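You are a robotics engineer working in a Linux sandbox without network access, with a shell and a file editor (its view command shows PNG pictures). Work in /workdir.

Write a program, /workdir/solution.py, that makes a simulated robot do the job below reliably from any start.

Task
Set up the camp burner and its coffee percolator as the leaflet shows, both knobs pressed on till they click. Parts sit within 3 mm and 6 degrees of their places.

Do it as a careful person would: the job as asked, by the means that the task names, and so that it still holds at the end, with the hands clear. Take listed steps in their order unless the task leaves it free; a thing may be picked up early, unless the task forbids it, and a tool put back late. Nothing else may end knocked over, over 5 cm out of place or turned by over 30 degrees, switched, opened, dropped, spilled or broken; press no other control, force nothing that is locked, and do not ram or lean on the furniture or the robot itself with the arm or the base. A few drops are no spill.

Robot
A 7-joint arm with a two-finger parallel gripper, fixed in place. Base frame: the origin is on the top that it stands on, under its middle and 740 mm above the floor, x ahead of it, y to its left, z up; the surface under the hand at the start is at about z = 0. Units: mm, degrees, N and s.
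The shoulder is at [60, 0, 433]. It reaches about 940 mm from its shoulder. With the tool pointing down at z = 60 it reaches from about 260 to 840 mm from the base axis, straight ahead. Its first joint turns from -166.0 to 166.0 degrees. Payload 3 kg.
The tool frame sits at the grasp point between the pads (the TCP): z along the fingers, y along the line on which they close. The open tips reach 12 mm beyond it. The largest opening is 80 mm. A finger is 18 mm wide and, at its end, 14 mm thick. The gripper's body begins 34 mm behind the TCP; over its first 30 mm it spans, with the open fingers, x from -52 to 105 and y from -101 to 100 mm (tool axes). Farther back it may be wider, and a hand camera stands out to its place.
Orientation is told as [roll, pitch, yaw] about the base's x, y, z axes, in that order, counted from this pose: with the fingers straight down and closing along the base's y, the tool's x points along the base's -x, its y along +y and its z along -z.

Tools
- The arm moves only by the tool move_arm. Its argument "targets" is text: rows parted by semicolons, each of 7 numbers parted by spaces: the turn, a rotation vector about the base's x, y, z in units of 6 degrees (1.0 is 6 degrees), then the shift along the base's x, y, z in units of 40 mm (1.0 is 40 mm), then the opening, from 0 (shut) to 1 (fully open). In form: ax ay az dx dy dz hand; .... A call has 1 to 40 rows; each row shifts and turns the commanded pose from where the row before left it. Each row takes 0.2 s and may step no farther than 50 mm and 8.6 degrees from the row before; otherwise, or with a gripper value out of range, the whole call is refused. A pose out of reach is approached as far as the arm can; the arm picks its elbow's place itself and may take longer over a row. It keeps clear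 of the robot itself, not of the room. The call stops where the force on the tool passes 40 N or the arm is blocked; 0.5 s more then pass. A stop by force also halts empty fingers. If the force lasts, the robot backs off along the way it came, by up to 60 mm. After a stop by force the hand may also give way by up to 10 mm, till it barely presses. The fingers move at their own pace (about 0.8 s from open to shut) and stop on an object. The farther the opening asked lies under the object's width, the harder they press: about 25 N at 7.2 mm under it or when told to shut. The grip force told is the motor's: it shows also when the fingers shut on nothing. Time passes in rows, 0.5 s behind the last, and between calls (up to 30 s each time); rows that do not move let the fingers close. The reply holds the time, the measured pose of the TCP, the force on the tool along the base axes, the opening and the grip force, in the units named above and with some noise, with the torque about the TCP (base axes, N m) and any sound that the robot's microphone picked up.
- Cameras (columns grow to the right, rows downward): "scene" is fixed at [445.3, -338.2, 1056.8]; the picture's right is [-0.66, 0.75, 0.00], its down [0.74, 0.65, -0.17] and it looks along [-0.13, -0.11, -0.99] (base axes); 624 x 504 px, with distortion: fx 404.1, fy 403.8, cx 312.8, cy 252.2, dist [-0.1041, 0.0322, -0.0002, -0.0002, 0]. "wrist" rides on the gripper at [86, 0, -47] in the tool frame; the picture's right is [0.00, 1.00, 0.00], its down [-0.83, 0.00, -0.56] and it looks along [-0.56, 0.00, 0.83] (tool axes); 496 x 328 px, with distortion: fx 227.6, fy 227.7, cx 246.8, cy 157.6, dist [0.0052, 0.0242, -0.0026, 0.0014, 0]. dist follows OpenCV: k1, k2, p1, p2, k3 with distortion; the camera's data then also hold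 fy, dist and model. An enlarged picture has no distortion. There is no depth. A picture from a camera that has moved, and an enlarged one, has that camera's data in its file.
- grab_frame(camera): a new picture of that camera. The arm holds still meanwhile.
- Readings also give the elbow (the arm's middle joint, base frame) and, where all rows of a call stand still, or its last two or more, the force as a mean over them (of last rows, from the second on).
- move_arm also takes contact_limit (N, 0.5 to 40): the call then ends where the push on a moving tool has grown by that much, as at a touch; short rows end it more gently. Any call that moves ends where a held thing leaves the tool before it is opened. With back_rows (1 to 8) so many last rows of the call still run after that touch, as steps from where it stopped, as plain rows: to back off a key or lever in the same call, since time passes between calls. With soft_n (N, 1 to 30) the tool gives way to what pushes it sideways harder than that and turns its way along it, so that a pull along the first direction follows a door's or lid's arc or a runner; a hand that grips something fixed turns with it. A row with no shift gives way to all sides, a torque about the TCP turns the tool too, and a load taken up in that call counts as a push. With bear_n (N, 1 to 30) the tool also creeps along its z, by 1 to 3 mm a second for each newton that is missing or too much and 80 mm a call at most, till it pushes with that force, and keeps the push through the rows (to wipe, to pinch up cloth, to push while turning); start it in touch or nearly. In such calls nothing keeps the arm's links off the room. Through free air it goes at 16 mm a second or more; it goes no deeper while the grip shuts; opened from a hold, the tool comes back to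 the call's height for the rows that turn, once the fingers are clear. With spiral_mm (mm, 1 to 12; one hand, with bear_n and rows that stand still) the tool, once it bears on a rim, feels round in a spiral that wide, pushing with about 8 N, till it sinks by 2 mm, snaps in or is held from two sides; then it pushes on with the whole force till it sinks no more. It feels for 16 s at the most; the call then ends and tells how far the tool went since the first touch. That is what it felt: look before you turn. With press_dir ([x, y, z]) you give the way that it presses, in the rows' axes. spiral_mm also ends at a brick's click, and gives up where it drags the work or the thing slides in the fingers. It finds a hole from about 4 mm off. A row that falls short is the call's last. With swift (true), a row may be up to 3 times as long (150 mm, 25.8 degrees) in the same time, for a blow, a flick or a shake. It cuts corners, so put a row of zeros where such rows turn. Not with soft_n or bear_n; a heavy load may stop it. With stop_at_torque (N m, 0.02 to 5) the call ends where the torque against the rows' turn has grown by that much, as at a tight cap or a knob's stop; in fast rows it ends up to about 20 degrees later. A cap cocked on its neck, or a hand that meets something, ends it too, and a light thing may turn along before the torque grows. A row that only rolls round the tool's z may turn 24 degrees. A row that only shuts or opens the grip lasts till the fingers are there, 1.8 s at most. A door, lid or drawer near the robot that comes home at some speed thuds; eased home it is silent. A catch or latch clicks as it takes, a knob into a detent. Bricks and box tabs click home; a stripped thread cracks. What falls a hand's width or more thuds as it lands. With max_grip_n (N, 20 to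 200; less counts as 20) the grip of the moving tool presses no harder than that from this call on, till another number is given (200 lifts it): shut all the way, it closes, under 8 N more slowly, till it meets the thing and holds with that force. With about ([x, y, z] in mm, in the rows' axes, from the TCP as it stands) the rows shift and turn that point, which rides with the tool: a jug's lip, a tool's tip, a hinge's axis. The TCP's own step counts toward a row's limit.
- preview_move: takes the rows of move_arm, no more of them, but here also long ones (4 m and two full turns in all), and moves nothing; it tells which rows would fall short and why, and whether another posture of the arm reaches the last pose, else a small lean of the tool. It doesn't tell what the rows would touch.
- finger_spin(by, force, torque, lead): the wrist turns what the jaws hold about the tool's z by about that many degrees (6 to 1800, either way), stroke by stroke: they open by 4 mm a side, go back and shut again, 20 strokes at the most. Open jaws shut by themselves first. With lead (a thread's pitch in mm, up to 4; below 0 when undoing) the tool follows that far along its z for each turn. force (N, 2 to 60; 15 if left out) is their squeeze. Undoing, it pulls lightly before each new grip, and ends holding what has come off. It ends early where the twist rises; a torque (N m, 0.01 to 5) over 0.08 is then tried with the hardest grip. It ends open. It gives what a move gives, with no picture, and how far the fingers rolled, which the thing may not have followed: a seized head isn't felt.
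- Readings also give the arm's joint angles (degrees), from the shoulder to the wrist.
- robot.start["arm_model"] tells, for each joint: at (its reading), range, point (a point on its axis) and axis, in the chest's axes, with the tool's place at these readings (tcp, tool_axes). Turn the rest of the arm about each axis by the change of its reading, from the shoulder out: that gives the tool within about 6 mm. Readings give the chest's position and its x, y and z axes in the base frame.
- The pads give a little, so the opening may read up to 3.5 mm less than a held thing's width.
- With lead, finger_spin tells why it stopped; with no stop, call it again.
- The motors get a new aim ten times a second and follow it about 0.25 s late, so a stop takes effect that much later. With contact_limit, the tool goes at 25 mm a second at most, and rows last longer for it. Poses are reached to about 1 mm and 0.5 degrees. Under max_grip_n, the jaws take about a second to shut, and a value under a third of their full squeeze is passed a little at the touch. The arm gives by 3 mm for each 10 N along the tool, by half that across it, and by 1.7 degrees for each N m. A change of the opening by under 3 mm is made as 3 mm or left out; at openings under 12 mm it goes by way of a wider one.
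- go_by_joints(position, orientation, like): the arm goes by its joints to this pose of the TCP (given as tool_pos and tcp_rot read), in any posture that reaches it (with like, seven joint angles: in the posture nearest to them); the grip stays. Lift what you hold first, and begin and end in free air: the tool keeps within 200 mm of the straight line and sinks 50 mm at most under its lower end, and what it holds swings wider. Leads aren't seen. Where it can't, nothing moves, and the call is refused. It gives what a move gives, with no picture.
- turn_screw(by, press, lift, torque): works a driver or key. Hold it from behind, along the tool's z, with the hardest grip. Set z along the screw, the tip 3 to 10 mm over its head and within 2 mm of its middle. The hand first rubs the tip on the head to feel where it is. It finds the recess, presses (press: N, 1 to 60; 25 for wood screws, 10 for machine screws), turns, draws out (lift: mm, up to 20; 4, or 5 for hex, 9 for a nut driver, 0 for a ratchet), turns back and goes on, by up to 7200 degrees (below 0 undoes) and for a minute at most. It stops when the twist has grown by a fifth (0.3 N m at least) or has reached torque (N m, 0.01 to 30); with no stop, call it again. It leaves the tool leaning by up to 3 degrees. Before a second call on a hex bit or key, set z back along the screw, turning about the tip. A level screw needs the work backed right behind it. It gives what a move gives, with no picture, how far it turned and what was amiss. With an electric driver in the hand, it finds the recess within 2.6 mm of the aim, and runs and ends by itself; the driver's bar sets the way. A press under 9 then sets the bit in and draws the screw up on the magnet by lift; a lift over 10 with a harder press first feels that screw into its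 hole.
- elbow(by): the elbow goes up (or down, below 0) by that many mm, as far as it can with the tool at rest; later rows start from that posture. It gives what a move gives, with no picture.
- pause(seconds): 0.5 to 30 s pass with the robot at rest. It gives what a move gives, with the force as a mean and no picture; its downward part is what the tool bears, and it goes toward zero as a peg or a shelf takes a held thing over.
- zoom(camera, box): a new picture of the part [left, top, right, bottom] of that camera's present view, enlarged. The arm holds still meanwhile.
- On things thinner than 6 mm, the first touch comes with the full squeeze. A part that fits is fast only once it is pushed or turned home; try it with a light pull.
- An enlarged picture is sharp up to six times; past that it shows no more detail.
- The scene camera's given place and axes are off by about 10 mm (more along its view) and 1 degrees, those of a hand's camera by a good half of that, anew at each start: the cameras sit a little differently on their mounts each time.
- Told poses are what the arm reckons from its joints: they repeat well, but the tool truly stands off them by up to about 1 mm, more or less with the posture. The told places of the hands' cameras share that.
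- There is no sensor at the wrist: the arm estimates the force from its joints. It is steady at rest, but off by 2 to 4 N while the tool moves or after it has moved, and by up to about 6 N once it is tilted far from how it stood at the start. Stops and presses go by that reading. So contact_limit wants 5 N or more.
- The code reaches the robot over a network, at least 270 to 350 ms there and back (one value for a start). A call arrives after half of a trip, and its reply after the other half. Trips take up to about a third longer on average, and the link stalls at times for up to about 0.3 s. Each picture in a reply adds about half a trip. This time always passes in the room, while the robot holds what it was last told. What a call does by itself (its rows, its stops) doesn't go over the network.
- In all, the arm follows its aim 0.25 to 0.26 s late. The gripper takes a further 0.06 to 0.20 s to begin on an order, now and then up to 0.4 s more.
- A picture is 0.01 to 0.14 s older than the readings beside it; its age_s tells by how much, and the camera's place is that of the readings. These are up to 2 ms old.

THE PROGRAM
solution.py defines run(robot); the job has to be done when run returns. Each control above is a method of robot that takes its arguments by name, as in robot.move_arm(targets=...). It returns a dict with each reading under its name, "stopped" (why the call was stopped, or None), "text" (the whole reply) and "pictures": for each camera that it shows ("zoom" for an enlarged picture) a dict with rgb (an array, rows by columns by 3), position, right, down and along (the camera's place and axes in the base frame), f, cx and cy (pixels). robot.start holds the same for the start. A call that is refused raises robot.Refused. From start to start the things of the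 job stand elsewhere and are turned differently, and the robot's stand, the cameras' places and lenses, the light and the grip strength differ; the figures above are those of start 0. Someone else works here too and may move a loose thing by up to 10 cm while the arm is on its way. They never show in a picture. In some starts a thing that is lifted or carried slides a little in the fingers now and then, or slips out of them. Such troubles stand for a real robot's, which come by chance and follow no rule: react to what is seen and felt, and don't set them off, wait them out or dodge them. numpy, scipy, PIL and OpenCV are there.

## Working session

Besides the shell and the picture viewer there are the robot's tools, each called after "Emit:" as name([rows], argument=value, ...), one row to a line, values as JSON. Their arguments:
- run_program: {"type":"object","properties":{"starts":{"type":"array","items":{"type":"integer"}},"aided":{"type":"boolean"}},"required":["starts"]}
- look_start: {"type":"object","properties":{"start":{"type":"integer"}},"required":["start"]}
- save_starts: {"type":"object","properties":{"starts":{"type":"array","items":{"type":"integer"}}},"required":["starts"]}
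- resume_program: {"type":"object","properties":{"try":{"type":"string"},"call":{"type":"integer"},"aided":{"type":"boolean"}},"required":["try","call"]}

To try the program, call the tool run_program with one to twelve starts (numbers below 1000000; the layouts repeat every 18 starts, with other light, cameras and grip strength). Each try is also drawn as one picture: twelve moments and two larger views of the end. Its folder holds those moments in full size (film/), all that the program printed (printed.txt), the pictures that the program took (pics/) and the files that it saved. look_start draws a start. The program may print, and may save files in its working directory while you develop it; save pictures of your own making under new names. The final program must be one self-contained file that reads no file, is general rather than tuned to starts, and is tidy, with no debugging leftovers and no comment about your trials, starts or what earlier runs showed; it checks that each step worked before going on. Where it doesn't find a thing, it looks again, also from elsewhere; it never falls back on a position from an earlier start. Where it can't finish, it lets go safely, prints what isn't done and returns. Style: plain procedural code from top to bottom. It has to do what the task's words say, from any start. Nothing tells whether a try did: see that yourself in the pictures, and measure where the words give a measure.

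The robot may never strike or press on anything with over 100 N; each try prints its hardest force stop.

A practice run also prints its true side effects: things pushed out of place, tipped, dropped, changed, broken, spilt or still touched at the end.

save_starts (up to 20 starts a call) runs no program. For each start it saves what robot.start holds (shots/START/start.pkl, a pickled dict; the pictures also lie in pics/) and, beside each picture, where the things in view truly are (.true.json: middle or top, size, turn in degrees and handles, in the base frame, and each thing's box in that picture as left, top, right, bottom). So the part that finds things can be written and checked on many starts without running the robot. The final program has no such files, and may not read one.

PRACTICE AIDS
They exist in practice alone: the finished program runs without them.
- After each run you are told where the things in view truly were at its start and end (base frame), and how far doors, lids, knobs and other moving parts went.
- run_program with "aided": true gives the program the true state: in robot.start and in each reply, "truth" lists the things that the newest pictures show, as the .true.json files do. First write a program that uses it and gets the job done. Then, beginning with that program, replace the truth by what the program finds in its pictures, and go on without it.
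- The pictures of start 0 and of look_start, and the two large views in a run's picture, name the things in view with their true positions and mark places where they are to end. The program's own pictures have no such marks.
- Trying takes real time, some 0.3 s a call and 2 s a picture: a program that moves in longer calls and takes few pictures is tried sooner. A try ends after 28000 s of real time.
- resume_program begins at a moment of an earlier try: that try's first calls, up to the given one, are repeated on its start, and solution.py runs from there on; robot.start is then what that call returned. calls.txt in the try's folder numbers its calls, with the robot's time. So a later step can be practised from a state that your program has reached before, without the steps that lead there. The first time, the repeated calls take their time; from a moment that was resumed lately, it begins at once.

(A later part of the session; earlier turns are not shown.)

```bash
cd /workdir && ls && wc -l src/*.py dev/*.py
```

```text
build.py
dev
mont.py
pics
runs
shots
solution.py
src
start0
tmp
tools_sum.py
    87 src/a_geometry.py
   187 src/b_models.py
   240 src/c_arm.py
   333 src/d_vision.py
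   203 src/e_find.py
   390 src/f_job.py
    37 dev/base0.py
    62 dev/dims.py
    26 dev/exp1.py
    24 dev/exp2.py
    17 dev/exp3.py
    33 dev/exp4.py
    39 dev/exp5.py
    45 dev/hooks.py
    38 dev/job1.py
    32 dev/kin0.py
    23 dev/off.py
    21 dev/survey1.py
     6 dev/truths.py
    90 dev/vis0.py
    13 dev/x1.py
  1946 total
```

```bash
cd /workdir && cat src/a_geometry.py src/b_models.py
```

```text
"""Sets up the camp burner and its percolator.

Every thing is found by matching the edges of its shape in the hand camera's pictures.
Poses are 4 x 4 matrices in mm; a part's frame has its origin in the middle of its foot.
"""
from types import SimpleNamespace

import cv2
import numpy as np
from scipy.optimize import least_squares
from scipy.spatial import Delaunay, cKDTree
from scipy.spatial.transform import Rotation

S = SimpleNamespace()


# ---------------------------------------------------------------- geometry

def turn(x=0.0, y=0.0, z=0.0):
    pose = np.eye(4)
    pose[:3, :3] = Rotation.from_rotvec(np.radians([x, y, z])).as_matrix()
    return pose


def shift(x=0.0, y=0.0, z=0.0):
    pose = np.eye(4)
    pose[:3, 3] = x, y, z
    return pose


def apply(pose, points):
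    return np.asarray(points) @ pose[:3, :3].T + pose[:3, 3]


def unit(vectors):
    return vectors / np.maximum(np.linalg.norm(vectors, axis=-1, keepdims=True), 1e-9)


def moved(pose, step):
    """The pose shifted by step[:3] and turned about its own origin by step[3:] (degrees)."""
    result = turn(*step[3:]) @ pose
    result[:3, 3] = pose[:3, 3] + step[:3]
    return result


def difference(start, end):
    """The step for which moved(start, step) is end; also for stacks of poses."""
    spin = Rotation.from_matrix(end[..., :3, :3] @ np.swapaxes(start[..., :3, :3], -1, -2))
    return np.concatenate([end[..., :3, 3] - start[..., :3, 3], np.degrees(spin.as_rotvec())], -1)


def distance(start, end):
    return np.linalg.norm(end[..., :3, 3] - start[..., :3, 3], axis=-1)


def tilt(pose):
    return np.degrees(np.arccos(np.clip(pose[..., 2, 2], -1, 1)))


def heading(pose):
    return np.degrees(np.arctan2(pose[1, 0] - pose[0, 1], pose[0, 0] + pose[1, 1]))


def upright(pose):
    return shift(*pose[:3, 3]) @ turn(z=heading(pose))


def lattice(xs, ys, zs):
    return np.stack(np.meshgrid(xs, ys, zs, indexing='ij'), -1).reshape(-1, 3).astype(float)


def spaced(start, end, spacing):
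    """Evenly spread points along a segment, without its ends."""
    count = int(np.linalg.norm(end - start) / spacing + 0.63)
    return start + (np.arange(count)[:, None] + 0.5) / max(count, 1) * (end - start)


def circle(radius, height, spacing):
    angles = np.linspace(0, 2 * np.pi, max(8, int(2 * np.pi * radius / spacing)), endpoint=False)
    return np.stack([radius * np.cos(angles), radius * np.sin(angles), np.full(len(angles), height)], 1)


def loop(corners):
    return list(zip(corners, np.roll(corners, -1, 0)))


DOWN = turn(y=180)


# ---------------------------------------------------------------- the shapes of the things

def stencil(polygon):
    """A polygon as a mask of quarter millimetres, shrunk by one of them."""
    low = polygon.min(0) - 1
    mask = np.zeros(np.ceil((polygon.max(0) + 1 - low) * 4).astype(int)[::-1], np.uint8)
    cv2.fillPoly(mask, [np.round((polygon - low) * 64).astype(np.int32)], 1, shift=4)
    return low, cv2.erode(mask, np.ones((3, 3), np.uint8)) > 0


def covers(solid, across, up):
    low, mask = solid['stencil']
    column = np.clip((across - low[0]) * 4 + 0.5, 0, mask.shape[1] - 1).astype(np.int32)
    row = np.clip((up - low[1]) * 4 + 0.5, 0, mask.shape[0] - 1).astype(np.int32)
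    return mask[row, column]


def turned(profile, rims=(), walls=(), frame=np.eye(4)):
    """A round solid from (radius, height) pairs; rims numbers its sharp corners, walls the faces that outline it."""
    profile = np.array(profile, float)
    filled = np.where([True, False] & (profile == 0), -1, profile)
    return dict(form='turned', corners=profile, rims=rims, walls=walls, frame=frame, stencil=stencil(filled))


def slab(polygon, half, frame=np.eye(4), drawn=True):
    """A flat solid from (x, z) corners that reaches half its thickness to either side."""
    polygon = np.array(polygon, float)
    front, back = np.insert(polygon, 1, half, 1), np.insert(polygon, 1, -half, 1)
    segments = loop(front) + loop(back) + list(zip(front, back)) if drawn else []
    return dict(form='slab', corners=polygon, half=half, segments=segments, frame=frame, stencil=stencil(polygon))


def block(x0, x1, half, z0, z1, frame=np.eye(4)):
    return slab([(x0, z0), (x1, z0), (x1, z1), (x0, z1)], half, frame, drawn=False)


def tube(path, radius):
    """Round rods from one (x, z) corner to the next."""
    return [turned([(0, 0), (radius, 0), (radius, np.hypot(*run)), (0, np.hypot(*run))], (), (1,),
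                   shift(x, 0, z) @ turn(y=np.degrees(np.arctan2(*run))))
            for (x, z), run in zip(path, np.diff(path, axis=0))]


def creases(corners, frame=np.eye(4)):
    return dict(form='lines', segments=loop(np.array(corners, float)), frame=frame)


def rectangle(half_x, half_y, height, frame=np.eye(4)):
    return creases(np.array([(-1, -1, 1), (1, -1, 1), (1, 1, 1), (-1, 1, 1)]) * [half_x, half_y, height], frame)


SLOTS = [turn(z=angle) @ shift(x=51) for angle in (90, 210, 330)]
VALVE = shift(y=-90)
SHEET = turn(x=60) @ shift(y=150)
SHAPES = {
    'burner': [
        turned([(0, 0), (72, 0), (72, 18), (66, 32), (0, 32)]),
        turned([(14, 32), (14, 48), (10.75, 48), (9.45, 46.5), (9.45, 32)], (1, 2, 3)),
        turned([(0, 24), (7, 24), (7, 26), (2.5, 26), (2.5, 36), (0, 36)], (2,), (3,), VALVE),
        block(-16, 16, 19, 0, 24, shift(y=-89)),
        *[block(-12, 12, 6.5, 32, 48, slot) for slot in SLOTS],
        *[rectangle(*half, 48, slot) for slot in SLOTS for half in ((12, 6.5), (9.85, 3.85))]],
    'gas knob': [turned([(0, 0), (14, 0), (14, 14), (12, 16), (0, 16)], (1, 2, 3), (1,))],
    'burner head': [turned([(0, 0), (9, 0), (9, 16), (24, 16), (24, 26), (18.4, 26), (16.9, 24.3), (16.9, 19),
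                            (0, 19)], (3, 4, 5, 6, 7), (3,))],
    'burner cap': [turned([(0, 0), (16, 0), (16, 6), (25, 6), (25, 13.7), (22, 16), (0, 16)], (3,), (3, 4))],
    'support': [slab([(-8, 0), (8, 0), (8, 54), (3, 54), (-1.5, 44), (-23, 44), (-23, 39), (-8, 30)], 2)],
    'pot': [
        turned([(0, 0), (47.6, 0), (43, 120), (41.2, 120), (40, 118.5), (44.6, 4), (31, 4), (31, 10), (28.2, 10),
                (25.7, 7), (25.7, 4), (0, 4)], (1, 2, 4), (1,)),
        *tube([(43, 104), (70, 104), (78, 95.5), (78, 51.5), (46, 35)], 4.5),
        slab([(-43, 116), (-60, 117), (-45, 92)], 4, drawn=False),
        creases([(-41, 11, 117), (-62.3, 0, 119), (-41, -11, 117)])],
    'pump stem': [turned([(0, 0), (25, 0), (25, 3), (3.5, 13.5), (3.5, 62), (8, 62), (8, 65), (3.5, 65), (3.5, 119),
                          (2.5, 120), (0, 120)], (1, 2, 6, 9), (3, 7))],
    'stem foot': [turned([(0, 0), (25, 0), (25, 3), (0, 15)], (1, 2))],
    'basket': [turned([(3.9, 0), (35, 0), (35, 38), (32.4, 38), (32.4, 2), (7, 2), (7, 36), (5.2, 36), (3.9, 34.7)],
                      (1, 2, 3, 6, 7), (1, 5))],
    'spreader plate': [turned([(3.9, 0), (35, 0), (35, 2.5), (8.5, 2.5), (8.5, 12), (5.4, 12), (3.9, 10.5)],
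                              (1, 2, 3, 4, 5), (3,))],
    'lid': [turned([(0, 0), (39, 0), (39, 6), (45, 6), (45, 8.5), (12.9, 10), (12.9, 20.5), (12, 22), (9.8, 22),
                    (9.8, 10), (0, 10)], (3, 4, 7, 8), (5,))],
    'lid knob': [turned([(0, 0), (17.6, 0), (17.6, 13), (16, 20), (12, 24), (0, 26)], (1, 2), (1, 2))],
    'holder': [block(-13.2, 13.2, 7.2, 0, 15), rectangle(13.2, 7.2, 15)],
    'wooden ring': [turned([(9.6, 0), (17, 0), (17, 15), (9.6, 15)], (2, 3), (1,))],
    'stand': [block(-260, 90, 203, 75, 100, shift(y=72))],
    'robot': [turned([(0, 100), (95, 100), (95, 480), (0, 480)]), block(-160, 0, 95, 100, 150)],
    'leaflet': [
        slab([(-150, 0), (150, 0), (0, -130)], 210, SHEET @ turn(z=90), drawn=False),
        rectangle(210, 150, 0, SHEET)],
}


def surface(solids, spacing):
    """Points spread over the faces of solids."""
    points = []
    for solid in solids:
        if solid['form'] == 'lines':
            continue
        rim = np.vstack([solid['corners']] + [spaced(a, b, spacing) for a, b in loop(solid['corners'])])
        if solid['form'] == 'turned':
            own = np.vstack([circle(radius, height, spacing) for radius, height in rim])
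        else:
            half, low, high = solid['half'], rim.min(0), rim.max(0)
            faces = lattice(np.arange(low[0], high[0], spacing), [-half, half], np.arange(low[1], high[1], spacing))
            own = np.vstack([faces[covers(solid, faces[:, 0], faces[:, 2])]]
                            + [np.insert(rim, 1, y, 1) for y in np.linspace(-half, half, int(2 * half / spacing) + 2)])
        points.append(apply(solid['frame'], own))
    return np.vstack(points)


def outline(solids, eye, spacing):
    """Points and directions of the edges that solids may show to an eye."""
    points, directions = [], []
    for solid in solids:
        segments, pieces = list(solid.get('segments', [])), []
        if solid['form'] == 'turned':
            x, y, z = own_eye = apply(np.linalg.inv(solid['frame']), eye)
            for index in {wall + end for wall in solid['walls'] for end in (0, 1)} - set(solid['rims']):
                ring = circle(*solid['corners'][index], spacing)
                sight = own_eye - ring
                outward = (sight * unit(ring * [1, 1, 0])).sum(1)
                below, above = (rise * outward - run * sight[:, 2] > 0
                                for run, rise in np.diff(solid['corners'][index - 1:index + 2], axis=0))
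                pieces.append((ring[below != above], unit(np.cross([0, 0, 1], ring[below != above]))))
            for index in solid['rims']:
                ring = circle(*solid['corners'][index], spacing)
                pieces.append((ring, unit(np.cross([0, 0, 1], ring))))
            for index in solid['walls']:
                (r0, z0), (r1, z1) = solid['corners'][index:index + 2]
                cosine = (r0 + (r1 - r0) * (z - z0) / (z1 - z0)) / max(np.hypot(x, y), 1e-9)
                for angle in np.arctan2(y, x) + np.array([1, -1]) * np.arccos(cosine) if abs(cosine) < 1 else []:
                    c, s = np.cos(angle), np.sin(angle)
                    segments.append(np.array([[r0 * c, r0 * s, z0], [r1 * c, r1 * s, z1]]))
        for start, end in segments:
            line = spaced(start, end, spacing)
            pieces.append((line, np.tile(unit(end - start), (len(line), 1))))
        for own, along in pieces:
            points.append(apply(solid['frame'], own))
            directions.append(along @ solid['frame'][:3, :3].T)
    return np.vstack(points), np.vstack(directions)


RAY = np.concatenate([np.arange(0.3, 6, 0.45), np.arange(6, 40, 1.0), np.arange(40, 260, 2.0),
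                      np.arange(260, 500, 10.0)]).astype(np.float32)


def hidden(solids, pose, points, eye):
    """Which points the solids, standing at a pose, hide from an eye."""
    rays = unit(eye - points)
    result = np.zeros(len(points), bool)
    for solid in solids:
        if solid['form'] == 'lines':
            continue
        inverse = np.linalg.inv(pose @ solid['frame'])
        starts, ways = apply(inverse, points), rays @ inverse[:3, :3].T
        ahead = np.maximum(-(starts * ways).sum(1, keepdims=True), 0)
        size = np.hypot(np.linalg.norm(solid['corners'], axis=1).max(), solid.get('half', 0))
        near = np.flatnonzero((np.linalg.norm(starts + ahead * ways, axis=1) < size) & ~result)
        starts = starts + np.maximum(ahead - size, 0) * ways
        x, y, z = [starts[near, i, None].astype(np.float32) + ways[near, i, None].astype(np.float32) * RAY
                   for i in range(3)]
        if solid['form'] == 'turned':
            result[near] = covers(solid, np.hypot(x, y), z).any(1)
        else:
            result[near] = (covers(solid, x, z) & (np.abs(y) < solid['half'] - 0.2)).any(1)
    return result


def kind(name):
    return name.rstrip(' 0123456789')


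LARGE = ('stand', 'robot', 'leaflet')
SKINS = {name: surface(solids, 12 if name in LARGE else 6) for name, solids in SHAPES.items()}
RADII = {name: np.hypot(*skin[skin[:, 2] < skin[:, 2].min() + 25, :2].T).max() for name, skin in SKINS.items()}


def skin_of(name, pose):
    return apply(pose, SKINS[kind(name)])


def solids_of(name, pose):
    """A thing's solids; a support that stands on the board has its holder round it."""
    return SHAPES[kind(name)] + (SHAPES['holder'] if kind(name) == 'support' and pose[2, 3] < 12 else [])
```

```bash
cd /workdir && cat src/c_arm.py
```

```text
# ---------------------------------------------------------------- the arm's reach and room

# Boxes round the hand in the tool's axes: x from, x to, half width, z from, z to.
HAND = [(-21, 21, 101, -110, -34), (-52, -20, 15, -84, -45), (20, 113, 14, -110, -60), (80, 105, 14, -60, -48),
        (-35, 35, 88, -152, -110), (-46, 46, 46, -260, -110)]
# Boxes round a finger: half its breadth, its thickness from the pad outward, z from, z to.
FINGER = [(9, 14.5, -5.5, 12), (10, 18.5, -10, -5.5), (10, 20.5, -14, -10), (10.5, 22.5, -18, -14),
          (10.5, 24.5, -34, -18)]
BOARD = 8.0
ROOMY = 30.0


def read_arm(start):
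    model, chest = start['arm_model'], np.array(start['chest position'])
    S.rest, S.limits = np.radians(model['at']), np.radians(model['range'])
    S.pivots, S.axes = np.array(model['point']) + chest, unit(np.array(model['axis']))
    S.rest_tool = shift(*(model['tcp'] + chest))
    S.rest_tool[:3, :3] = Rotation.from_matrix(np.array(model['tool_axes']).T).as_matrix()
    S.base = S.pivots[0] * [1, 1, 0]
    S.things = {'stand': shift(*S.base), 'robot': shift(*S.base)}


def forward(joints):
    """Tool poses, joint places and joint axes for rows of joint angles."""
    chain = np.tile(np.eye(4), (len(joints), 1, 1))
    link = chain.copy()
    places, axes = [], []
    for angles, pivot, axis in zip((joints - S.rest).T, S.pivots, S.axes):
        places.append(chain[:, :3, :3] @ pivot + chain[:, :3, 3])
        axes.append(chain[:, :3, :3] @ axis)
        link[:, :3, :3] = Rotation.from_rotvec(np.outer(angles, axis)).as_matrix()
        link[:, :3, 3] = pivot - link[:, :3, :3] @ pivot
        chain = chain @ link
    return chain @ S.rest_tool, np.stack(places, 1), np.stack(axes, 1)


def solve(tools, joints=None):
    """Joint angles for tool poses, elbow up or near the given ones, and by how many mm they miss."""
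    low, high = S.limits[:, 0] + 0.05, S.limits[:, 1] - 0.05
    low[3] = 0.66
    if joints is None:
        joints = np.tile([0, 0.5, 0, 2.1, 0, 0.55, 0], (len(tools), 1))
        joints[:, 0] = np.arctan2(tools[:, 1, 3] - S.base[1], tools[:, 0, 3] - S.base[0])
        middle = S.limits[6].mean()
        spin = joints[:, 0] - np.arctan2(-tools[:, 0, 1], tools[:, 1, 1])
        joints[:, 6] = (spin - middle + np.pi) % (2 * np.pi) - np.pi + middle
    joints = np.clip(np.broadcast_to(joints, (len(tools), 7)), low, high)
    ease = np.array([1, 1, 0.5, 1, 0.6, 1, 1])
    for _ in range(30):
        reached, places, axes = forward(joints)
        error = difference(reached, tools) * np.repeat([1 / 300, np.pi / 180], 3)
        effect = np.concatenate([np.cross(axes, reached[:, None, :3, 3] - places) / 300, axes], 2) * ease[:, None]
        effort = np.linalg.solve(effect.transpose(0, 2, 1) @ effect + 1e-3 * np.eye(6), error[:, :, None])
        step = (effect @ effort)[:, :, 0] * ease
        joints = np.clip(joints + step / np.maximum(1, np.abs(step).max(1, keepdims=True) / 0.3), low, high)
    return joints, 300 * np.linalg.norm(error, axis=1)


def strain(joints):
    """A cost for postures near the joints' limits or with a swung elbow."""
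    spare = np.degrees(np.minimum(joints - S.limits[:, 0], S.limits[:, 1] - joints))
    spare[:, 3] = np.minimum(spare[:, 3], np.degrees(joints[:, 3]) - 36)
    return (np.clip(1 - spare / [15, 15, 15, 12, 15, 12, 25], 0, 1) ** 2).sum(1) * 3 + joints[:, 2] ** 2


def obstacles(without=()):
    """Points on everything that is known to stand in the room."""
    return np.vstack([skin_of(name, pose) for name, pose in S.things.items() if name not in without])


def hand_room(tools, width, points):
    """The gap between the hand at each pose and the points."""
    boxes = [(x0, x1, -half, half, z0, z1) for x0, x1, half, z0, z1 in HAND]
    boxes += [(-half, half, width / 2, width / 2 + thick, z0, z1) for half, thick, z0, z1 in FINGER]
    room = np.full(len(tools), ROOMY)
    points = points.astype(np.float32)
    for index, tool in enumerate(tools.astype(np.float32)):
        x, y, z = tool[:3, :3].T @ (points - tool[:3, 3]).T
        near = (x > -52 - ROOMY) & (x < 113 + ROOMY) & (np.abs(y) < 101 + ROOMY) & (z < 12 + ROOMY) & (z > -290)
        if near.any():
            own = np.stack([x[near], np.abs(y[near]), z[near]])
            limits = np.array(boxes, np.float32).reshape(-1, 3, 2, 1)
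            outside = np.maximum(np.maximum(limits[:, :, 0] - own, own - limits[:, :, 1]), 0)
            room[index] = min(ROOMY, np.sqrt((outside ** 2).sum(1).min()))
    return room


def floor_room(tools):
    """The gap between the hand's body and the boards."""
    corners = np.vstack([lattice((x0, x1), (-half, half), (z0, z1)) for x0, x1, half, z0, z1 in HAND])
    return (tools[:, 2, :3] @ corners.T).min(1) + tools[:, 2, 3] - BOARD


def arm_room(joints):
    """The gap between the forearm and the things that stand high."""
    points = obstacles(['robot', S.held])
    points = points[points[:, 2] > 95]
    _, places, axes = forward(joints)
    elbow, wrist, across = places[:, 3], places[:, 5], axes[:, 5]
    back = axes[:, 4] * np.sign((axes[:, 4] * (elbow - wrist)).sum(1, keepdims=True))
    balls = [wrist + length * back for length in range(0, 381, 38)] + [elbow]
    balls += [wrist + length * back + side * across for length in (0, 45, 90, 135) for side in (-72, -36, 36, 72)]
    return cKDTree(points).query(np.stack(balls, 1))[0].min(1) - 60


def load_room(tools, points):
    """The gap between the held part and the points or the boards."""
    skin = SKINS[kind(S.held)]
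    tree, size = cKDTree(skin), np.linalg.norm(skin, axis=1).max() + ROOMY
    room = []
    for pose in tools @ S.grip:
        near = apply(np.linalg.inv(pose), points[np.linalg.norm(points - pose[:3, 3], axis=1) < size])
        gap = tree.query(near, distance_upper_bound=ROOMY)[0].min(initial=ROOMY) - 3
        room.append(min(gap, apply(pose, skin)[:, 2].min() - BOARD))
    return np.array(room)


def free_room(tools, joints):
    """The least gap round the arm, the hand and what it holds, in free air."""
    points = obstacles([S.held])
    gaps = [hand_room(tools, S.width, points), floor_room(tools), arm_room(joints), tools[:, 2, 3] - 15 - BOARD]
    return np.min(gaps + ([load_room(tools, points)] if S.held else []), 0)


# ---------------------------------------------------------------- moving

def take_readings(reply):
    S.tool = shift(*reply['tool_pos'])
    S.tool[:3, :3] = Rotation.from_euler('xyz', reply['tcp_rot'], degrees=True).as_matrix() @ DOWN[:3, :3]
    S.joints, S.width = np.radians(reply['joint angles']), reply['gripper_width']
    S.force = np.array(reply['ft_force'])  #dev
    S.clicked = S.clicked or 'snap' in reply['text'] or 'click' in reply['text']
    if reply['stopped'] or distance(S.tool, S.aim) > 12:
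        S.aim = S.tool
    return not reply['stopped']


def as_rows(poses):
    steps = difference(np.array([S.aim, *poses[:-1]]), np.array(poses))
    return ';'.join(' '.join(f'{value:.5f}' for value in (*step[3:] / 6, *step[:3] / 40, S.opening / 80))
                    for step in steps)


def follow(poses, **options):
    """Runs one row to each pose; False if the arm was stopped."""
    for first in range(0, len(poses), 40):
        part = poses[first:first + 40]
        rows = as_rows(part)
        S.aim = part[-1]
        if not take_readings(S.robot.move_arm(targets=rows, **options)):
            return False
    return True


def line(start, end, pace):
    step = difference(start, end)
    count = int(max(np.linalg.norm(step[:3]), np.linalg.norm(step[3:]) * 4) / pace) + 1
    return [moved(start, step * (index + 1) / count) for index in range(count)]


def glide(goal, pace=8.0):
    """A short straight move, and a moment for the arm to come to rest."""
    return follow(line(S.aim, goal, pace) + [goal] * 2)


def feel(goal, limit=6.0, pace=3.0):
    """A slow straight move that ends at a touch; False if it touched."""
    return follow(line(S.aim, goal, pace), contact_limit=limit)


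def rise(height):
    return glide(shift(z=height) @ S.aim, 6)


def set_opening(width):
    S.opening = float(np.clip(width, 0, 80))
    return follow([S.aim])


def routes(goal):
    """Joint paths to a tool pose: the direct one, then over ever higher points."""
    ends = np.array([S.tool, goal])
    start, end = S.joints, solve(goal[None])[0][0]
    yield [start, end]
    outward = ends[:, :3, 3] * [1, 1, 0] - S.base
    to_easy_reach = unit(outward) * 470 - outward
    for level in np.arange(ends[:, 2, 3].min() + 25, ends[:, 2, 3].max() + 300, 30):
        for pull in (0, 0.35, 0.8):
            over = ends.copy()
            over[:, 2, 3] = np.maximum(over[:, 2, 3], level)
            over[:, :3, 3] += pull * to_easy_reach
            yield [start, *solve(over, np.array([start, end]))[0], end]


def plan_route(goal):
    """The lowest route that keeps its distance from everything, as poses one row apart; else None."""
    best, best_lack = None, 12.0
    for corners in routes(goal):
        joints = np.vstack([np.linspace(a, b, int(np.abs(b - a).max() / 0.02) + 2)
                            for a, b in zip(corners, corners[1:])])
        tools = forward(joints)[0]
        steps = difference(tools[:-1], tools[1:])
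        gone = np.cumsum([0, *np.maximum(np.linalg.norm(steps[:, :3], axis=1), 3 * np.linalg.norm(steps[:, 3:], axis=1))])
        marks = np.linspace(0, gone[-1], int(gone[-1] / 10) + 2)
        joints = np.stack([np.interp(marks, gone, column) for column in joints.T], 1)
        tools = forward(joints)[0]
        room = free_room(tools, joints)
        wanted = np.minimum(20, np.minimum(room[0] + 0.15 * marks, room[-1] + 0.15 * marks[::-1]))
        lack = np.max(np.where(wanted - room > np.maximum(0.5 * wanted, 1), 99, wanted - room))
        if lack < best_lack - 1:
            best, best_lack = (tools, room), lack
        if lack < 1:
            break
    if best is None:
        return None
    tools, room = best
    offsets = np.linspace(difference(tools[0], S.aim), difference(tools[-1], goal), len(tools))
    tools = [moved(tool, offset) for tool, offset in zip(tools, offsets)]
    poses, index = [], 0
    while index < len(tools) - 1:
        in_the_open = 1 < index < len(tools) - 4 and room[index:index + 4].min() > 18
        index += 2 if in_the_open else 1
        poses.append(tools[index])
    return poses + [goal] * 2


def travel(goal):
    """Takes the hand through free air to a tool pose; False if it didn't get there."""
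    for _ in range(2):
        poses = plan_route(goal)
        note('travel', goal[:3, 3].round(), poses and len(poses))  #dev
        if poses is None or not follow(poses):
            return False
        miss = difference(S.tool, goal)
        if np.abs(miss).max() < 2:
            return True
        S.aim = S.tool
    return False
```

```bash
cd /workdir && cat src/d_vision.py
```

```text
# ---------------------------------------------------------------- pictures

def told_camera(picture):
    pose = shift(*picture['position'])
    axes = np.stack([picture['right'], picture['down'], picture['along']], 1)
    pose[:3, :3] = Rotation.from_matrix(axes).as_matrix()
    return pose


def make_view(picture):
    """A picture without distortion and in nearly linear light, with its camera's data."""
    rgb, centre = np.asarray(picture['rgb']), np.array([picture['cx'], picture['cy']])
    lens = np.array([[picture['f'], 0, centre[0]], [0, picture.get('fy', picture['f']), centre[1]], [0, 0, 1]])
    if np.any(picture.get('dist')):
        plain = np.array([[picture['f'], 0, centre[0]], [0, picture['f'], centre[1]], [0, 0, 1]])
        maps = cv2.initUndistortRectifyMap(lens, np.array(picture['dist']), None, plain, rgb.shape[1::-1], cv2.CV_32F)
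        rgb = cv2.remap(rgb, *maps, cv2.INTER_CUBIC, borderMode=cv2.BORDER_REPLICATE)
    light = cv2.GaussianBlur((rgb.astype(np.float32) / 255) ** 1.8, (0, 0), 0.9)
    tones = cv2.cvtColor(cv2.GaussianBlur(rgb.astype(np.float32) / 255, (0, 0), 0.6), cv2.COLOR_RGB2HSV)
    tones[..., 0] = (tones[..., 0] + 60) % 360 - 60
    view = SimpleNamespace(light=light, tones=tones, told=told_camera(picture), f=picture['f'], centre=centre,
                           size=np.array(rgb.shape[1::-1]), width=S.width, maps={})
    view.tool = view.told @ np.linalg.inv(S.mount)
    view.load = (S.held, view.tool @ S.grip) if S.held else None
    view.number, view.rgb = S.count, rgb  #dev
    return view


def camera(view):
    return view.told @ S.mount_error


def project(view, points):
    """Pixels and depths of points."""
    own = apply(np.linalg.inv(camera(view)), points)
    depth = np.maximum(own[..., 2:], 1)
    return own[..., :2] / depth * view.f + view.centre, depth[..., 0]


def inside(view, pixels):
    return ((pixels > 3) & (pixels < view.size - 4)).all(-1)


def sample(view, image, points):
    """The values of an image of the view at points in the room; zero outside it."""
    pixels = project(view, points)[0]
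    column, row = (np.clip(pixels[..., i] + 0.5, 0, view.size[i] - 1).astype(np.int32) for i in (0, 1))
    return image[row, column] * inside(view, pixels)


def snapshot():
    return make_view(S.robot.grab_frame(camera='wrist')['pictures']['wrist'])


def close_up(points, margin):
    """An enlarged picture of the hand camera that holds the points and so many mm round them."""
    lens = S.robot.start['pictures']['wrist']
    size = np.array(lens['rgb'].shape[1::-1])
    own = apply(np.linalg.inv(S.tool @ S.mount @ S.mount_error), points)
    depth = np.maximum(own[:, 2:], 20)
    pixels = np.clip(own[:, :2] / depth * lens['f'] + [lens['cx'], lens['cy']], 0, size)
    span = np.ptp(pixels, axis=0) + 2 * margin * lens['f'] / np.median(depth)
    span = np.round(size * np.clip((span / size).max(), 1 / 6, 1))
    corner = np.round(np.clip((pixels.min(0) + pixels.max(0) - span) / 2, 0, size - span))
    box = [int(value) for value in (*corner, *(corner + span))]
    return make_view(S.robot.zoom(camera='wrist', box=box)['pictures']['zoom'])


FINGER_SHAPE = [slab([(-1, 12), (15, 12), (16, -5), (26, -22), (26, -34), (9, -34), (9, -20), (-1, -7)],
                     9.5, turn(z=90), drawn=False)]


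def fingers(view):
    return [view.tool @ turn(z=side) @ shift(y=view.width / 2) for side in (0, 180)]


def in_sight(view, name, pose, points):
    """Which points of a thing neither it, nor other things, nor the fingers hide."""
    eye = camera(view)[:3, 3]
    screens = [(solids_of(name, pose), pose)]
    screens += [(SHAPES[kind(other)], at) for other, at in S.things.items() if other not in (name, S.held)
                and kind(other) != 'holder' and (other in LARGE or distance(at, pose) < 200)]
    screens += [(FINGER_SHAPE, at) for at in fingers(view)]
    if view.load and view.load[0] != name:
        screens.append((SHAPES[kind(view.load[0])], view.load[1]))
    seen = inside(view, project(view, points)[0])
    for solids, at in screens:
        if seen.any():
            seen[seen] = ~hidden(solids, at, points[seen], eye)
    return seen


def visible_edges(view, name, pose, pixels_apart):
    """Points and directions, in a thing's own frame, of its edges that a view should show."""
    eye = apply(np.linalg.inv(pose), camera(view)[:3, 3])
    points, directions = outline(solids_of(name, pose), eye, max(0.7, pixels_apart * np.linalg.norm(eye) / view.f))
    seen = in_sight(view, name, pose, apply(pose, points))
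    return points[seen], directions[seen]


def edge_pixels(view, pose, points, directions):
    """Pixels, normals in the picture and depths of a thing's edge points."""
    pixels, depth = project(view, apply(pose, points))
    along = unit(project(view, apply(pose, points + 0.05 * directions))[0] - pixels)
    return pixels, along[:, ::-1] * [-1, 1], depth


# ---------------------------------------------------------------- matching edges

def nearest_edges(view, pixels, normals, reach):
    """How many pixels along its normal each point lies from an edge, and how clear that edge is (0 to 1)."""
    steps = np.arange(-int(reach) - 3, int(reach) + 4, dtype=np.float32)
    profile = 0
    for aside in (-1.5, 0, 1.5):
        at = (pixels + aside * normals[:, ::-1] * [-1, 1])[:, None] + normals[:, None] * steps[:, None]
        profile += cv2.remap(view.light, at.astype(np.float32), None, cv2.INTER_LINEAR, borderMode=cv2.BORDER_REPLICATE)
    slope = np.linalg.norm(profile[:, 2:] - profile[:, :-2], axis=2)
    before, middle, after = slope[:, :-2], slope[:, 1:-1], slope[:, 2:]
    contrast = middle / np.sqrt(np.linalg.norm(profile[:, 2:-2], axis=2) + 0.1)
    clear = np.clip((contrast - 0.02) / 0.08, 0, 1.5) * ((middle >= before) & (middle > after))
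    best = np.arange(len(pixels)), (clear * np.exp(-0.5 * (steps[2:-2] / (0.6 * reach)) ** 2)).argmax(1)
    bend = np.minimum(before[best] - 2 * middle[best] + after[best], -1e-6)
    offsets = steps[2:-2][best[1]] + np.clip(0.5 * (before[best] - after[best]) / bend, -0.5, 0.5)
    return offsets, np.minimum(clear[best], 1)


def edge_maps(view, scale):
    """For twelve directions, how near each pixel of the reduced picture is to an edge across it."""
    if scale not in view.maps:
        image = cv2.resize(view.light, None, fx=1 / scale, fy=1 / scale, interpolation=cv2.INTER_AREA)
        dx, dy = (cv2.Sobel(image, cv2.CV_32F, *order) for order in ((1, 0), (0, 1)))
        norm = 1.8 * (3 * np.linalg.norm(image, axis=2) + 0.1)
        xx, xy, yy = ((a * b).sum(2) / norm for a, b in ((dx, dx), (dx, dy), (dy, dy)))
        maps = []
        for angle in np.arange(12) * np.pi / 12:
            c, s = float(np.cos(angle)), float(np.sin(angle))
            across = np.sqrt(np.abs(c * c * xx + 2 * c * s * xy + s * s * yy))
            along = np.sqrt(np.abs(s * s * xx - 2 * c * s * xy + c * c * yy))
            strength = np.maximum(across - 2 * along - 0.01, 0)
            maps.append(np.pad(cv2.GaussianBlur(strength / (strength + 0.05), (0, 0), 0.7), 1))
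        view.maps[scale] = np.array(maps)
    return view.maps[scale]


def sweep(view, name, pose, offsets, pitch):
    """How well a thing's edges match with it shifted by each offset; these lie so many mm apart."""
    depth = project(view, pose[:3, 3])[1]
    scale = max(1, int(0.8 * pitch * view.f / depth + 0.5))
    points, directions = visible_edges(view, name, pose, max(3, 2 * scale))
    if len(points) < 8:
        return np.zeros(len(offsets))
    maps = edge_maps(view, scale)
    normals = edge_pixels(view, pose, points, directions)[1]
    layers = np.round(np.arctan2(normals[:, 1], normals[:, 0]) * 12 / np.pi).astype(int) % 12
    pixels = (project(view, apply(pose, points) + offsets[:, None])[0] + 0.5) / scale + 1
    column, row = (np.clip(pixels[..., i], 0, maps.shape[2 - i] - 1).astype(np.int32) for i in (0, 1))
    return maps[layers, row, column].sum(1) / (len(points) + 4)


def fit(view, name, pose, spread, reach, axes=np.eye(3)):
    """Draws a thing's edges onto those of a view, from a reach of so many mm down to a pixel or two.

    spread tells how far the pose may be off: mm along, then degrees about the given axes.
    Returns the pose, the share of its edges that were found, and the information on the pose.
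    """
    frame = np.kron(np.eye(2), axes)
    prior, start = frame @ np.diag(1 / np.square(spread, dtype=float)) @ frame.T, pose
    reach = max(reach * view.f / project(view, pose[:3, 3])[1], 2)
    for index, pixel_reach in enumerate([*np.geomspace(reach, 2, 8), 2, 2]):
        if index % 4 == 0:
            points, directions = visible_edges(view, name, pose, 4)
            if len(points) < 12:
                return start, 0.0, np.zeros((6, 6))
        pixels, normals, depth = edge_pixels(view, pose, points, directions)
        offsets, clear = nearest_edges(view, pixels, normals, pixel_reach)
        slant = (normals * (pixels - view.centre)).sum(1, keepdims=True) / view.f
        push = np.hstack([normals, -slant]) @ camera(view)[:3, :3].T * (view.f / depth)[:, None]
        effect = np.hstack([push, np.radians(np.cross(points @ pose[:3, :3].T, push))])
        weights = clear / (1 + (2.5 * offsets / pixel_reach) ** 2) ** 2 / pixel_reach ** 2
        information = effect.T @ (effect * weights[:, None])
        pull = effect.T @ (weights * offsets) + prior @ difference(pose, start)
        pose = moved(pose, np.linalg.solve(information + prior, pull))
    return pose, float(np.mean(clear * np.exp(-0.5 * offsets ** 2))), information


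def match(view, name, starts, reach, spread, axes=np.eye(3), pitch=1.0):
    """The best fit from several starting poses, each of them tried up to so many mm across the first two axes."""
    steps = np.arange(-reach, reach + 0.1, pitch)
    offsets = lattice(steps, steps, [0]) @ axes.T
    scores = np.array([sweep(view, name, start, offsets, pitch) for start in starts])
    fits = [fit(view, name, shift(*offsets[scores[index].argmax()]) @ starts[index], spread, 1.5 * pitch, axes)
            for index in np.argsort(-scores.max(1))[:4]]
    return max(fits, key=lambda result: result[1])


# ---------------------------------------------------------------- telling the things apart

# The least and the most hue (degrees), saturation and brightness of each thing.
SILVER, BLUE = ((-60, 0, 0.27), (300, 0.24, 1)), ((205, 0.2, 0), (248, 1, 1))
PAINTS = {'burner': ((85, 0.09, 0.12), (175, 0.5, 0.7)), 'pot': BLUE, 'lid': BLUE,
          'gas knob': ((-20, 0.42, 0.2), (16, 1, 1)), 'lid knob': ((20, 0.5, 0.25), (37, 1, 1)),
          'burner head': ((35, 0.53, 0.2), (60, 1, 1)), 'burner cap': ((-60, 0, 0), (300, 0.25, 0.4)),
          'basket': SILVER, 'spreader plate': SILVER, 'pump stem': SILVER, 'stem foot': SILVER,
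          'support': ((-60, 0, 0), (300, 0.45, 0.38)),
          'wooden ring': ((22, 0.25, 0.12), (48, 0.7, 0.8)), 'board': ((26, 0.18, 0.22), (52, 0.52, 1))}
# The height of the rim by which each thing is best known.
MAIN_RIM = {'gas knob': 14, 'burner head': 26, 'burner cap': 13, 'support': 44, 'pot': 120, 'pump stem': 3,
            'basket': 38, 'spreader plate': 3, 'lid': 8, 'lid knob': 13, 'wooden ring': 15}
KEYED = ('burner', 'support', 'pot')


def painted(view, name):
    """A mask of the pixels that have a thing's colour."""
    return cv2.inRange(view.tones, *PAINTS[kind(name)]) > 0


def covered(view):
    """A mask of the pixels that the fingers and the known things take up."""
    mask = np.zeros(view.size[::-1], np.uint8)
    skins = [skin_of(name, pose) for name, pose in S.things.items() if name not in (*LARGE, S.held) and kind(name) != 'holder']
    for skin in skins + [apply(pose, surface(FINGER_SHAPE, 20)) for pose in fingers(view)]:
        cv2.fillConvexPoly(mask, cv2.convexHull(project(view, skin)[0].astype(np.int32)), 1)
    return mask > 0


def share_in_sight(view, name, pose):
    """How much of a thing's edges neither the picture's border nor anything else hides."""
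    eye, solids = camera(view)[:3, 3], solids_of(name, pose)
    points = apply(pose, outline(solids, apply(np.linalg.inv(pose), eye), 3)[0])
    return in_sight(view, name, pose, points[~hidden(solids, pose, points, eye)]).mean()


def likeness(view, name, pose, quality):
    """The quality of a fit, lowered if the thing's colour isn't there or little of it is in sight.

    The wooden ring and the lid knob are told apart by the ring's dark hole.
    """
    skin = SKINS[kind(name)]
    skin = skin[in_sight(view, name, pose, apply(pose, skin))]
    middle, rim = (sample(view, view.tones[..., 2], apply(pose, circle(radius, 15, 2))).mean() for radius in (5, 14))
    if not len(skin) or name == ('lid knob' if middle < 0.65 * rim else 'wooden ring'):
        return 0.0
    colour = sample(view, painted(view, name), apply(pose, skin * [0.9, 0.9, 1])).mean()
    return quality * min(1, colour / 0.55) * min(1, share_in_sight(view, name, pose) / 0.65)


def turned_to_handle(view, pose):
    """The pot's pose turned to where its dark handle shows, if it shows."""
    yaws = np.arange(0, 360, 3)
    bar = np.vstack([spaced(a, b, 5) for a, b in loop(np.array([(54, 0, 104), (72, 0, 102), (78, 0, 52), (56, 0, 40)]))[:3]])
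    points = np.array([apply(pose @ turn(z=yaw), bar) for yaw in yaws])
    seen = ~hidden(SHAPES['pot'][:1], pose, points.reshape(-1, 3), camera(view)[:3, 3]).reshape(len(yaws), -1)
    shade = np.log(sample(view, view.tones[..., 2], points) + 0.03)
    darker = np.minimum(np.roll(shade, 3, 0), np.roll(shade, -3, 0)) - shade
    scores = (np.tanh(3 * darker) * sample(view, painted(view, 'support'), points) * seen).sum(1)
    return pose @ turn(z=yaws[scores.argmax()]) if scores.max() > 5 else pose


def stances(view, name, pose, feet, most_lean=0):
    """Poses with the foot at given heights, level or leaning, that keep a part's main rim on its line of sight."""
    eye, height = camera(view)[:3, 3], MAIN_RIM[kind(name)]
    sight = apply(pose, (0, 0, height)) - eye
    step = min(7, 330 / SKINS[kind(name)][:, 2].max())
    leans = [turn(*axis) for lean in np.arange(step, most_lean, step) for axis in circle(lean, 0, 1.2 * step)]
    return [shift(*(eye + sight * (foot + lean[2, 2] * height - eye[2]) / sight[2])) @ lean
            @ turn(z=heading(pose)) @ shift(z=-height) for lean in leans or [np.eye(4)] for foot in feet]


def measure_loose(view, name, pose):
    """The pose of a part near the given one, on the table, a board or a board's edge, and how like the part it looks."""
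    spin = 5 if kind(name) in KEYED else 0.01
    around = apply(upright(pose), circle(RADII[kind(name)] + 6, 0, 3))
    around = around[in_sight(view, name, pose, around)]
    wood = sample(view, painted(view, 'board'), around).mean() if len(around) > 8 else 0.5
    racked = kind(name) in ('support', 'wooden ring')
    starts = stances(view, name, pose, [BOARD] if racked or wood > 0.8 else [0, BOARD])
    if kind(name) == 'support':
        starts = [starts[0] @ flip @ turn(z=yaw) for flip in (np.eye(4), shift(x=-15) @ turn(z=180)) for yaw in (0, -6, 6)]
    best = match(view, name, starts, 5, [9, 9, 0.7, 0.5, 0.5, spin])
    if not racked:
        starts = stances(view, name, best[0], [5.5], 12 if name == 'pot' else 25) + [pose]
        leaning = match(view, name, starts, 4, [9, 9, 1.5, 5, 5, spin])
        if leaning[1] > best[1] + (0.15 if wood > 0.8 else 0.04):
            best = leaning
    if name == 'pot':
        best = match(view, name, [turned_to_handle(view, best[0]) @ turn(z=yaw) for yaw in (0, -2, 2)], 1, [2, 2, 1, 1, 1, 3])
    return best[0], likeness(view, name, *best[:2])


def likely_poses(view, name):
    """Where a view may show a thing that isn't known yet, as likeness and pose, the likeliest first."""
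    name = 'stem foot' if name == 'pump stem' else name
    mask, wood, skin = painted(view, name) & ~covered(view), painted(view, 'board'), SKINS[kind(name)]
    skin = skin[::len(skin) // 30] * [0.8, 0.8, 1]
    steps, tiles, found = np.arange(-30, 30, 2.5), np.arange(-480, 481, 60), []
    for tile in lattice(tiles, tiles, [0 if name == 'burner' else 6]):
        place, offsets = shift(*tile + S.middle), lattice(steps, steps, [0])
        if np.linalg.norm(tile) > 520 or not inside(view, project(view, place[:3, 3])[0]):
            continue
        if kind(name) in ('support', 'wooden ring'):
            offsets = offsets[sample(view, wood, apply(place, circle(28, 0, 8)) + offsets[:, None]).mean(1) > 0.45]
        for yaw in range(0, 360, 15 if kind(name) == 'support' else 360):
            pose = place @ turn(z=yaw)
            shares = sample(view, mask, apply(pose, skin) + offsets[:, None]).mean(1)
            fitting = np.flatnonzero(shares > 0.35)
            if len(fitting):
                scores = sweep(view, name, pose, offsets[fitting], 2.5) * np.minimum(shares[fitting], 0.7)
                found.append((scores.max(), shift(*offsets[fitting[scores.argmax()]]) @ pose))
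    results = []
    for _, pose in sorted(found, key=lambda entry: -entry[0]):
        if len(results) < 5 and all(distance(pose, other) > 20 for _, other in results):
            starts = [pose @ turn(z=yaw) for yaw in range(0, 360, 8 if kind(name) in KEYED else 360)]
            pose, quality, _ = match(view, name, starts, 7.5, [9, 9, 6, 0.5, 0.5, 5], pitch=1.5)
            results.append((likeness(view, name, pose, quality), upright(pose)))
    return sorted(results, key=lambda entry: -entry[0])


def leaflet_pose(view):
    """How well a view shows the leaflet, a white sheet that leans back from the burner, and its pose."""
    white = np.log(view.tones[..., 2] * (1 - view.tones[..., 1]) + 0.02) + 4
    inner, outer = (apply(SHEET, np.vstack([spaced(a, b, np.linalg.norm(b - a) / 14)
                                            for a, b in rectangle(210 + rim, 150 + rim, 0)['segments']]))
                    for rim in (-6, 7))
    offsets, found = lattice(range(-240, 241, 6), range(120, 380, 6), [0]), []
    for yaw in np.arange(0, 360, 2.5):
        frame = shift(*S.middle) @ turn(z=yaw)
        within, without = (sample(view, white, apply(frame, rim + offsets[:, None])) for rim in (inner, outer))
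        scores = ((np.tanh(4 * (within - without)) - 0.5) * (within * without > 0)).mean(1)
        found.append((scores.max(), frame @ shift(*offsets[scores.argmax()])))
    score, pose = max(found, key=lambda entry: entry[0])
    return score, upright(fit(view, 'leaflet', pose, [9, 9, 0.5, 0.1, 0.1, 3], 10)[0])
```

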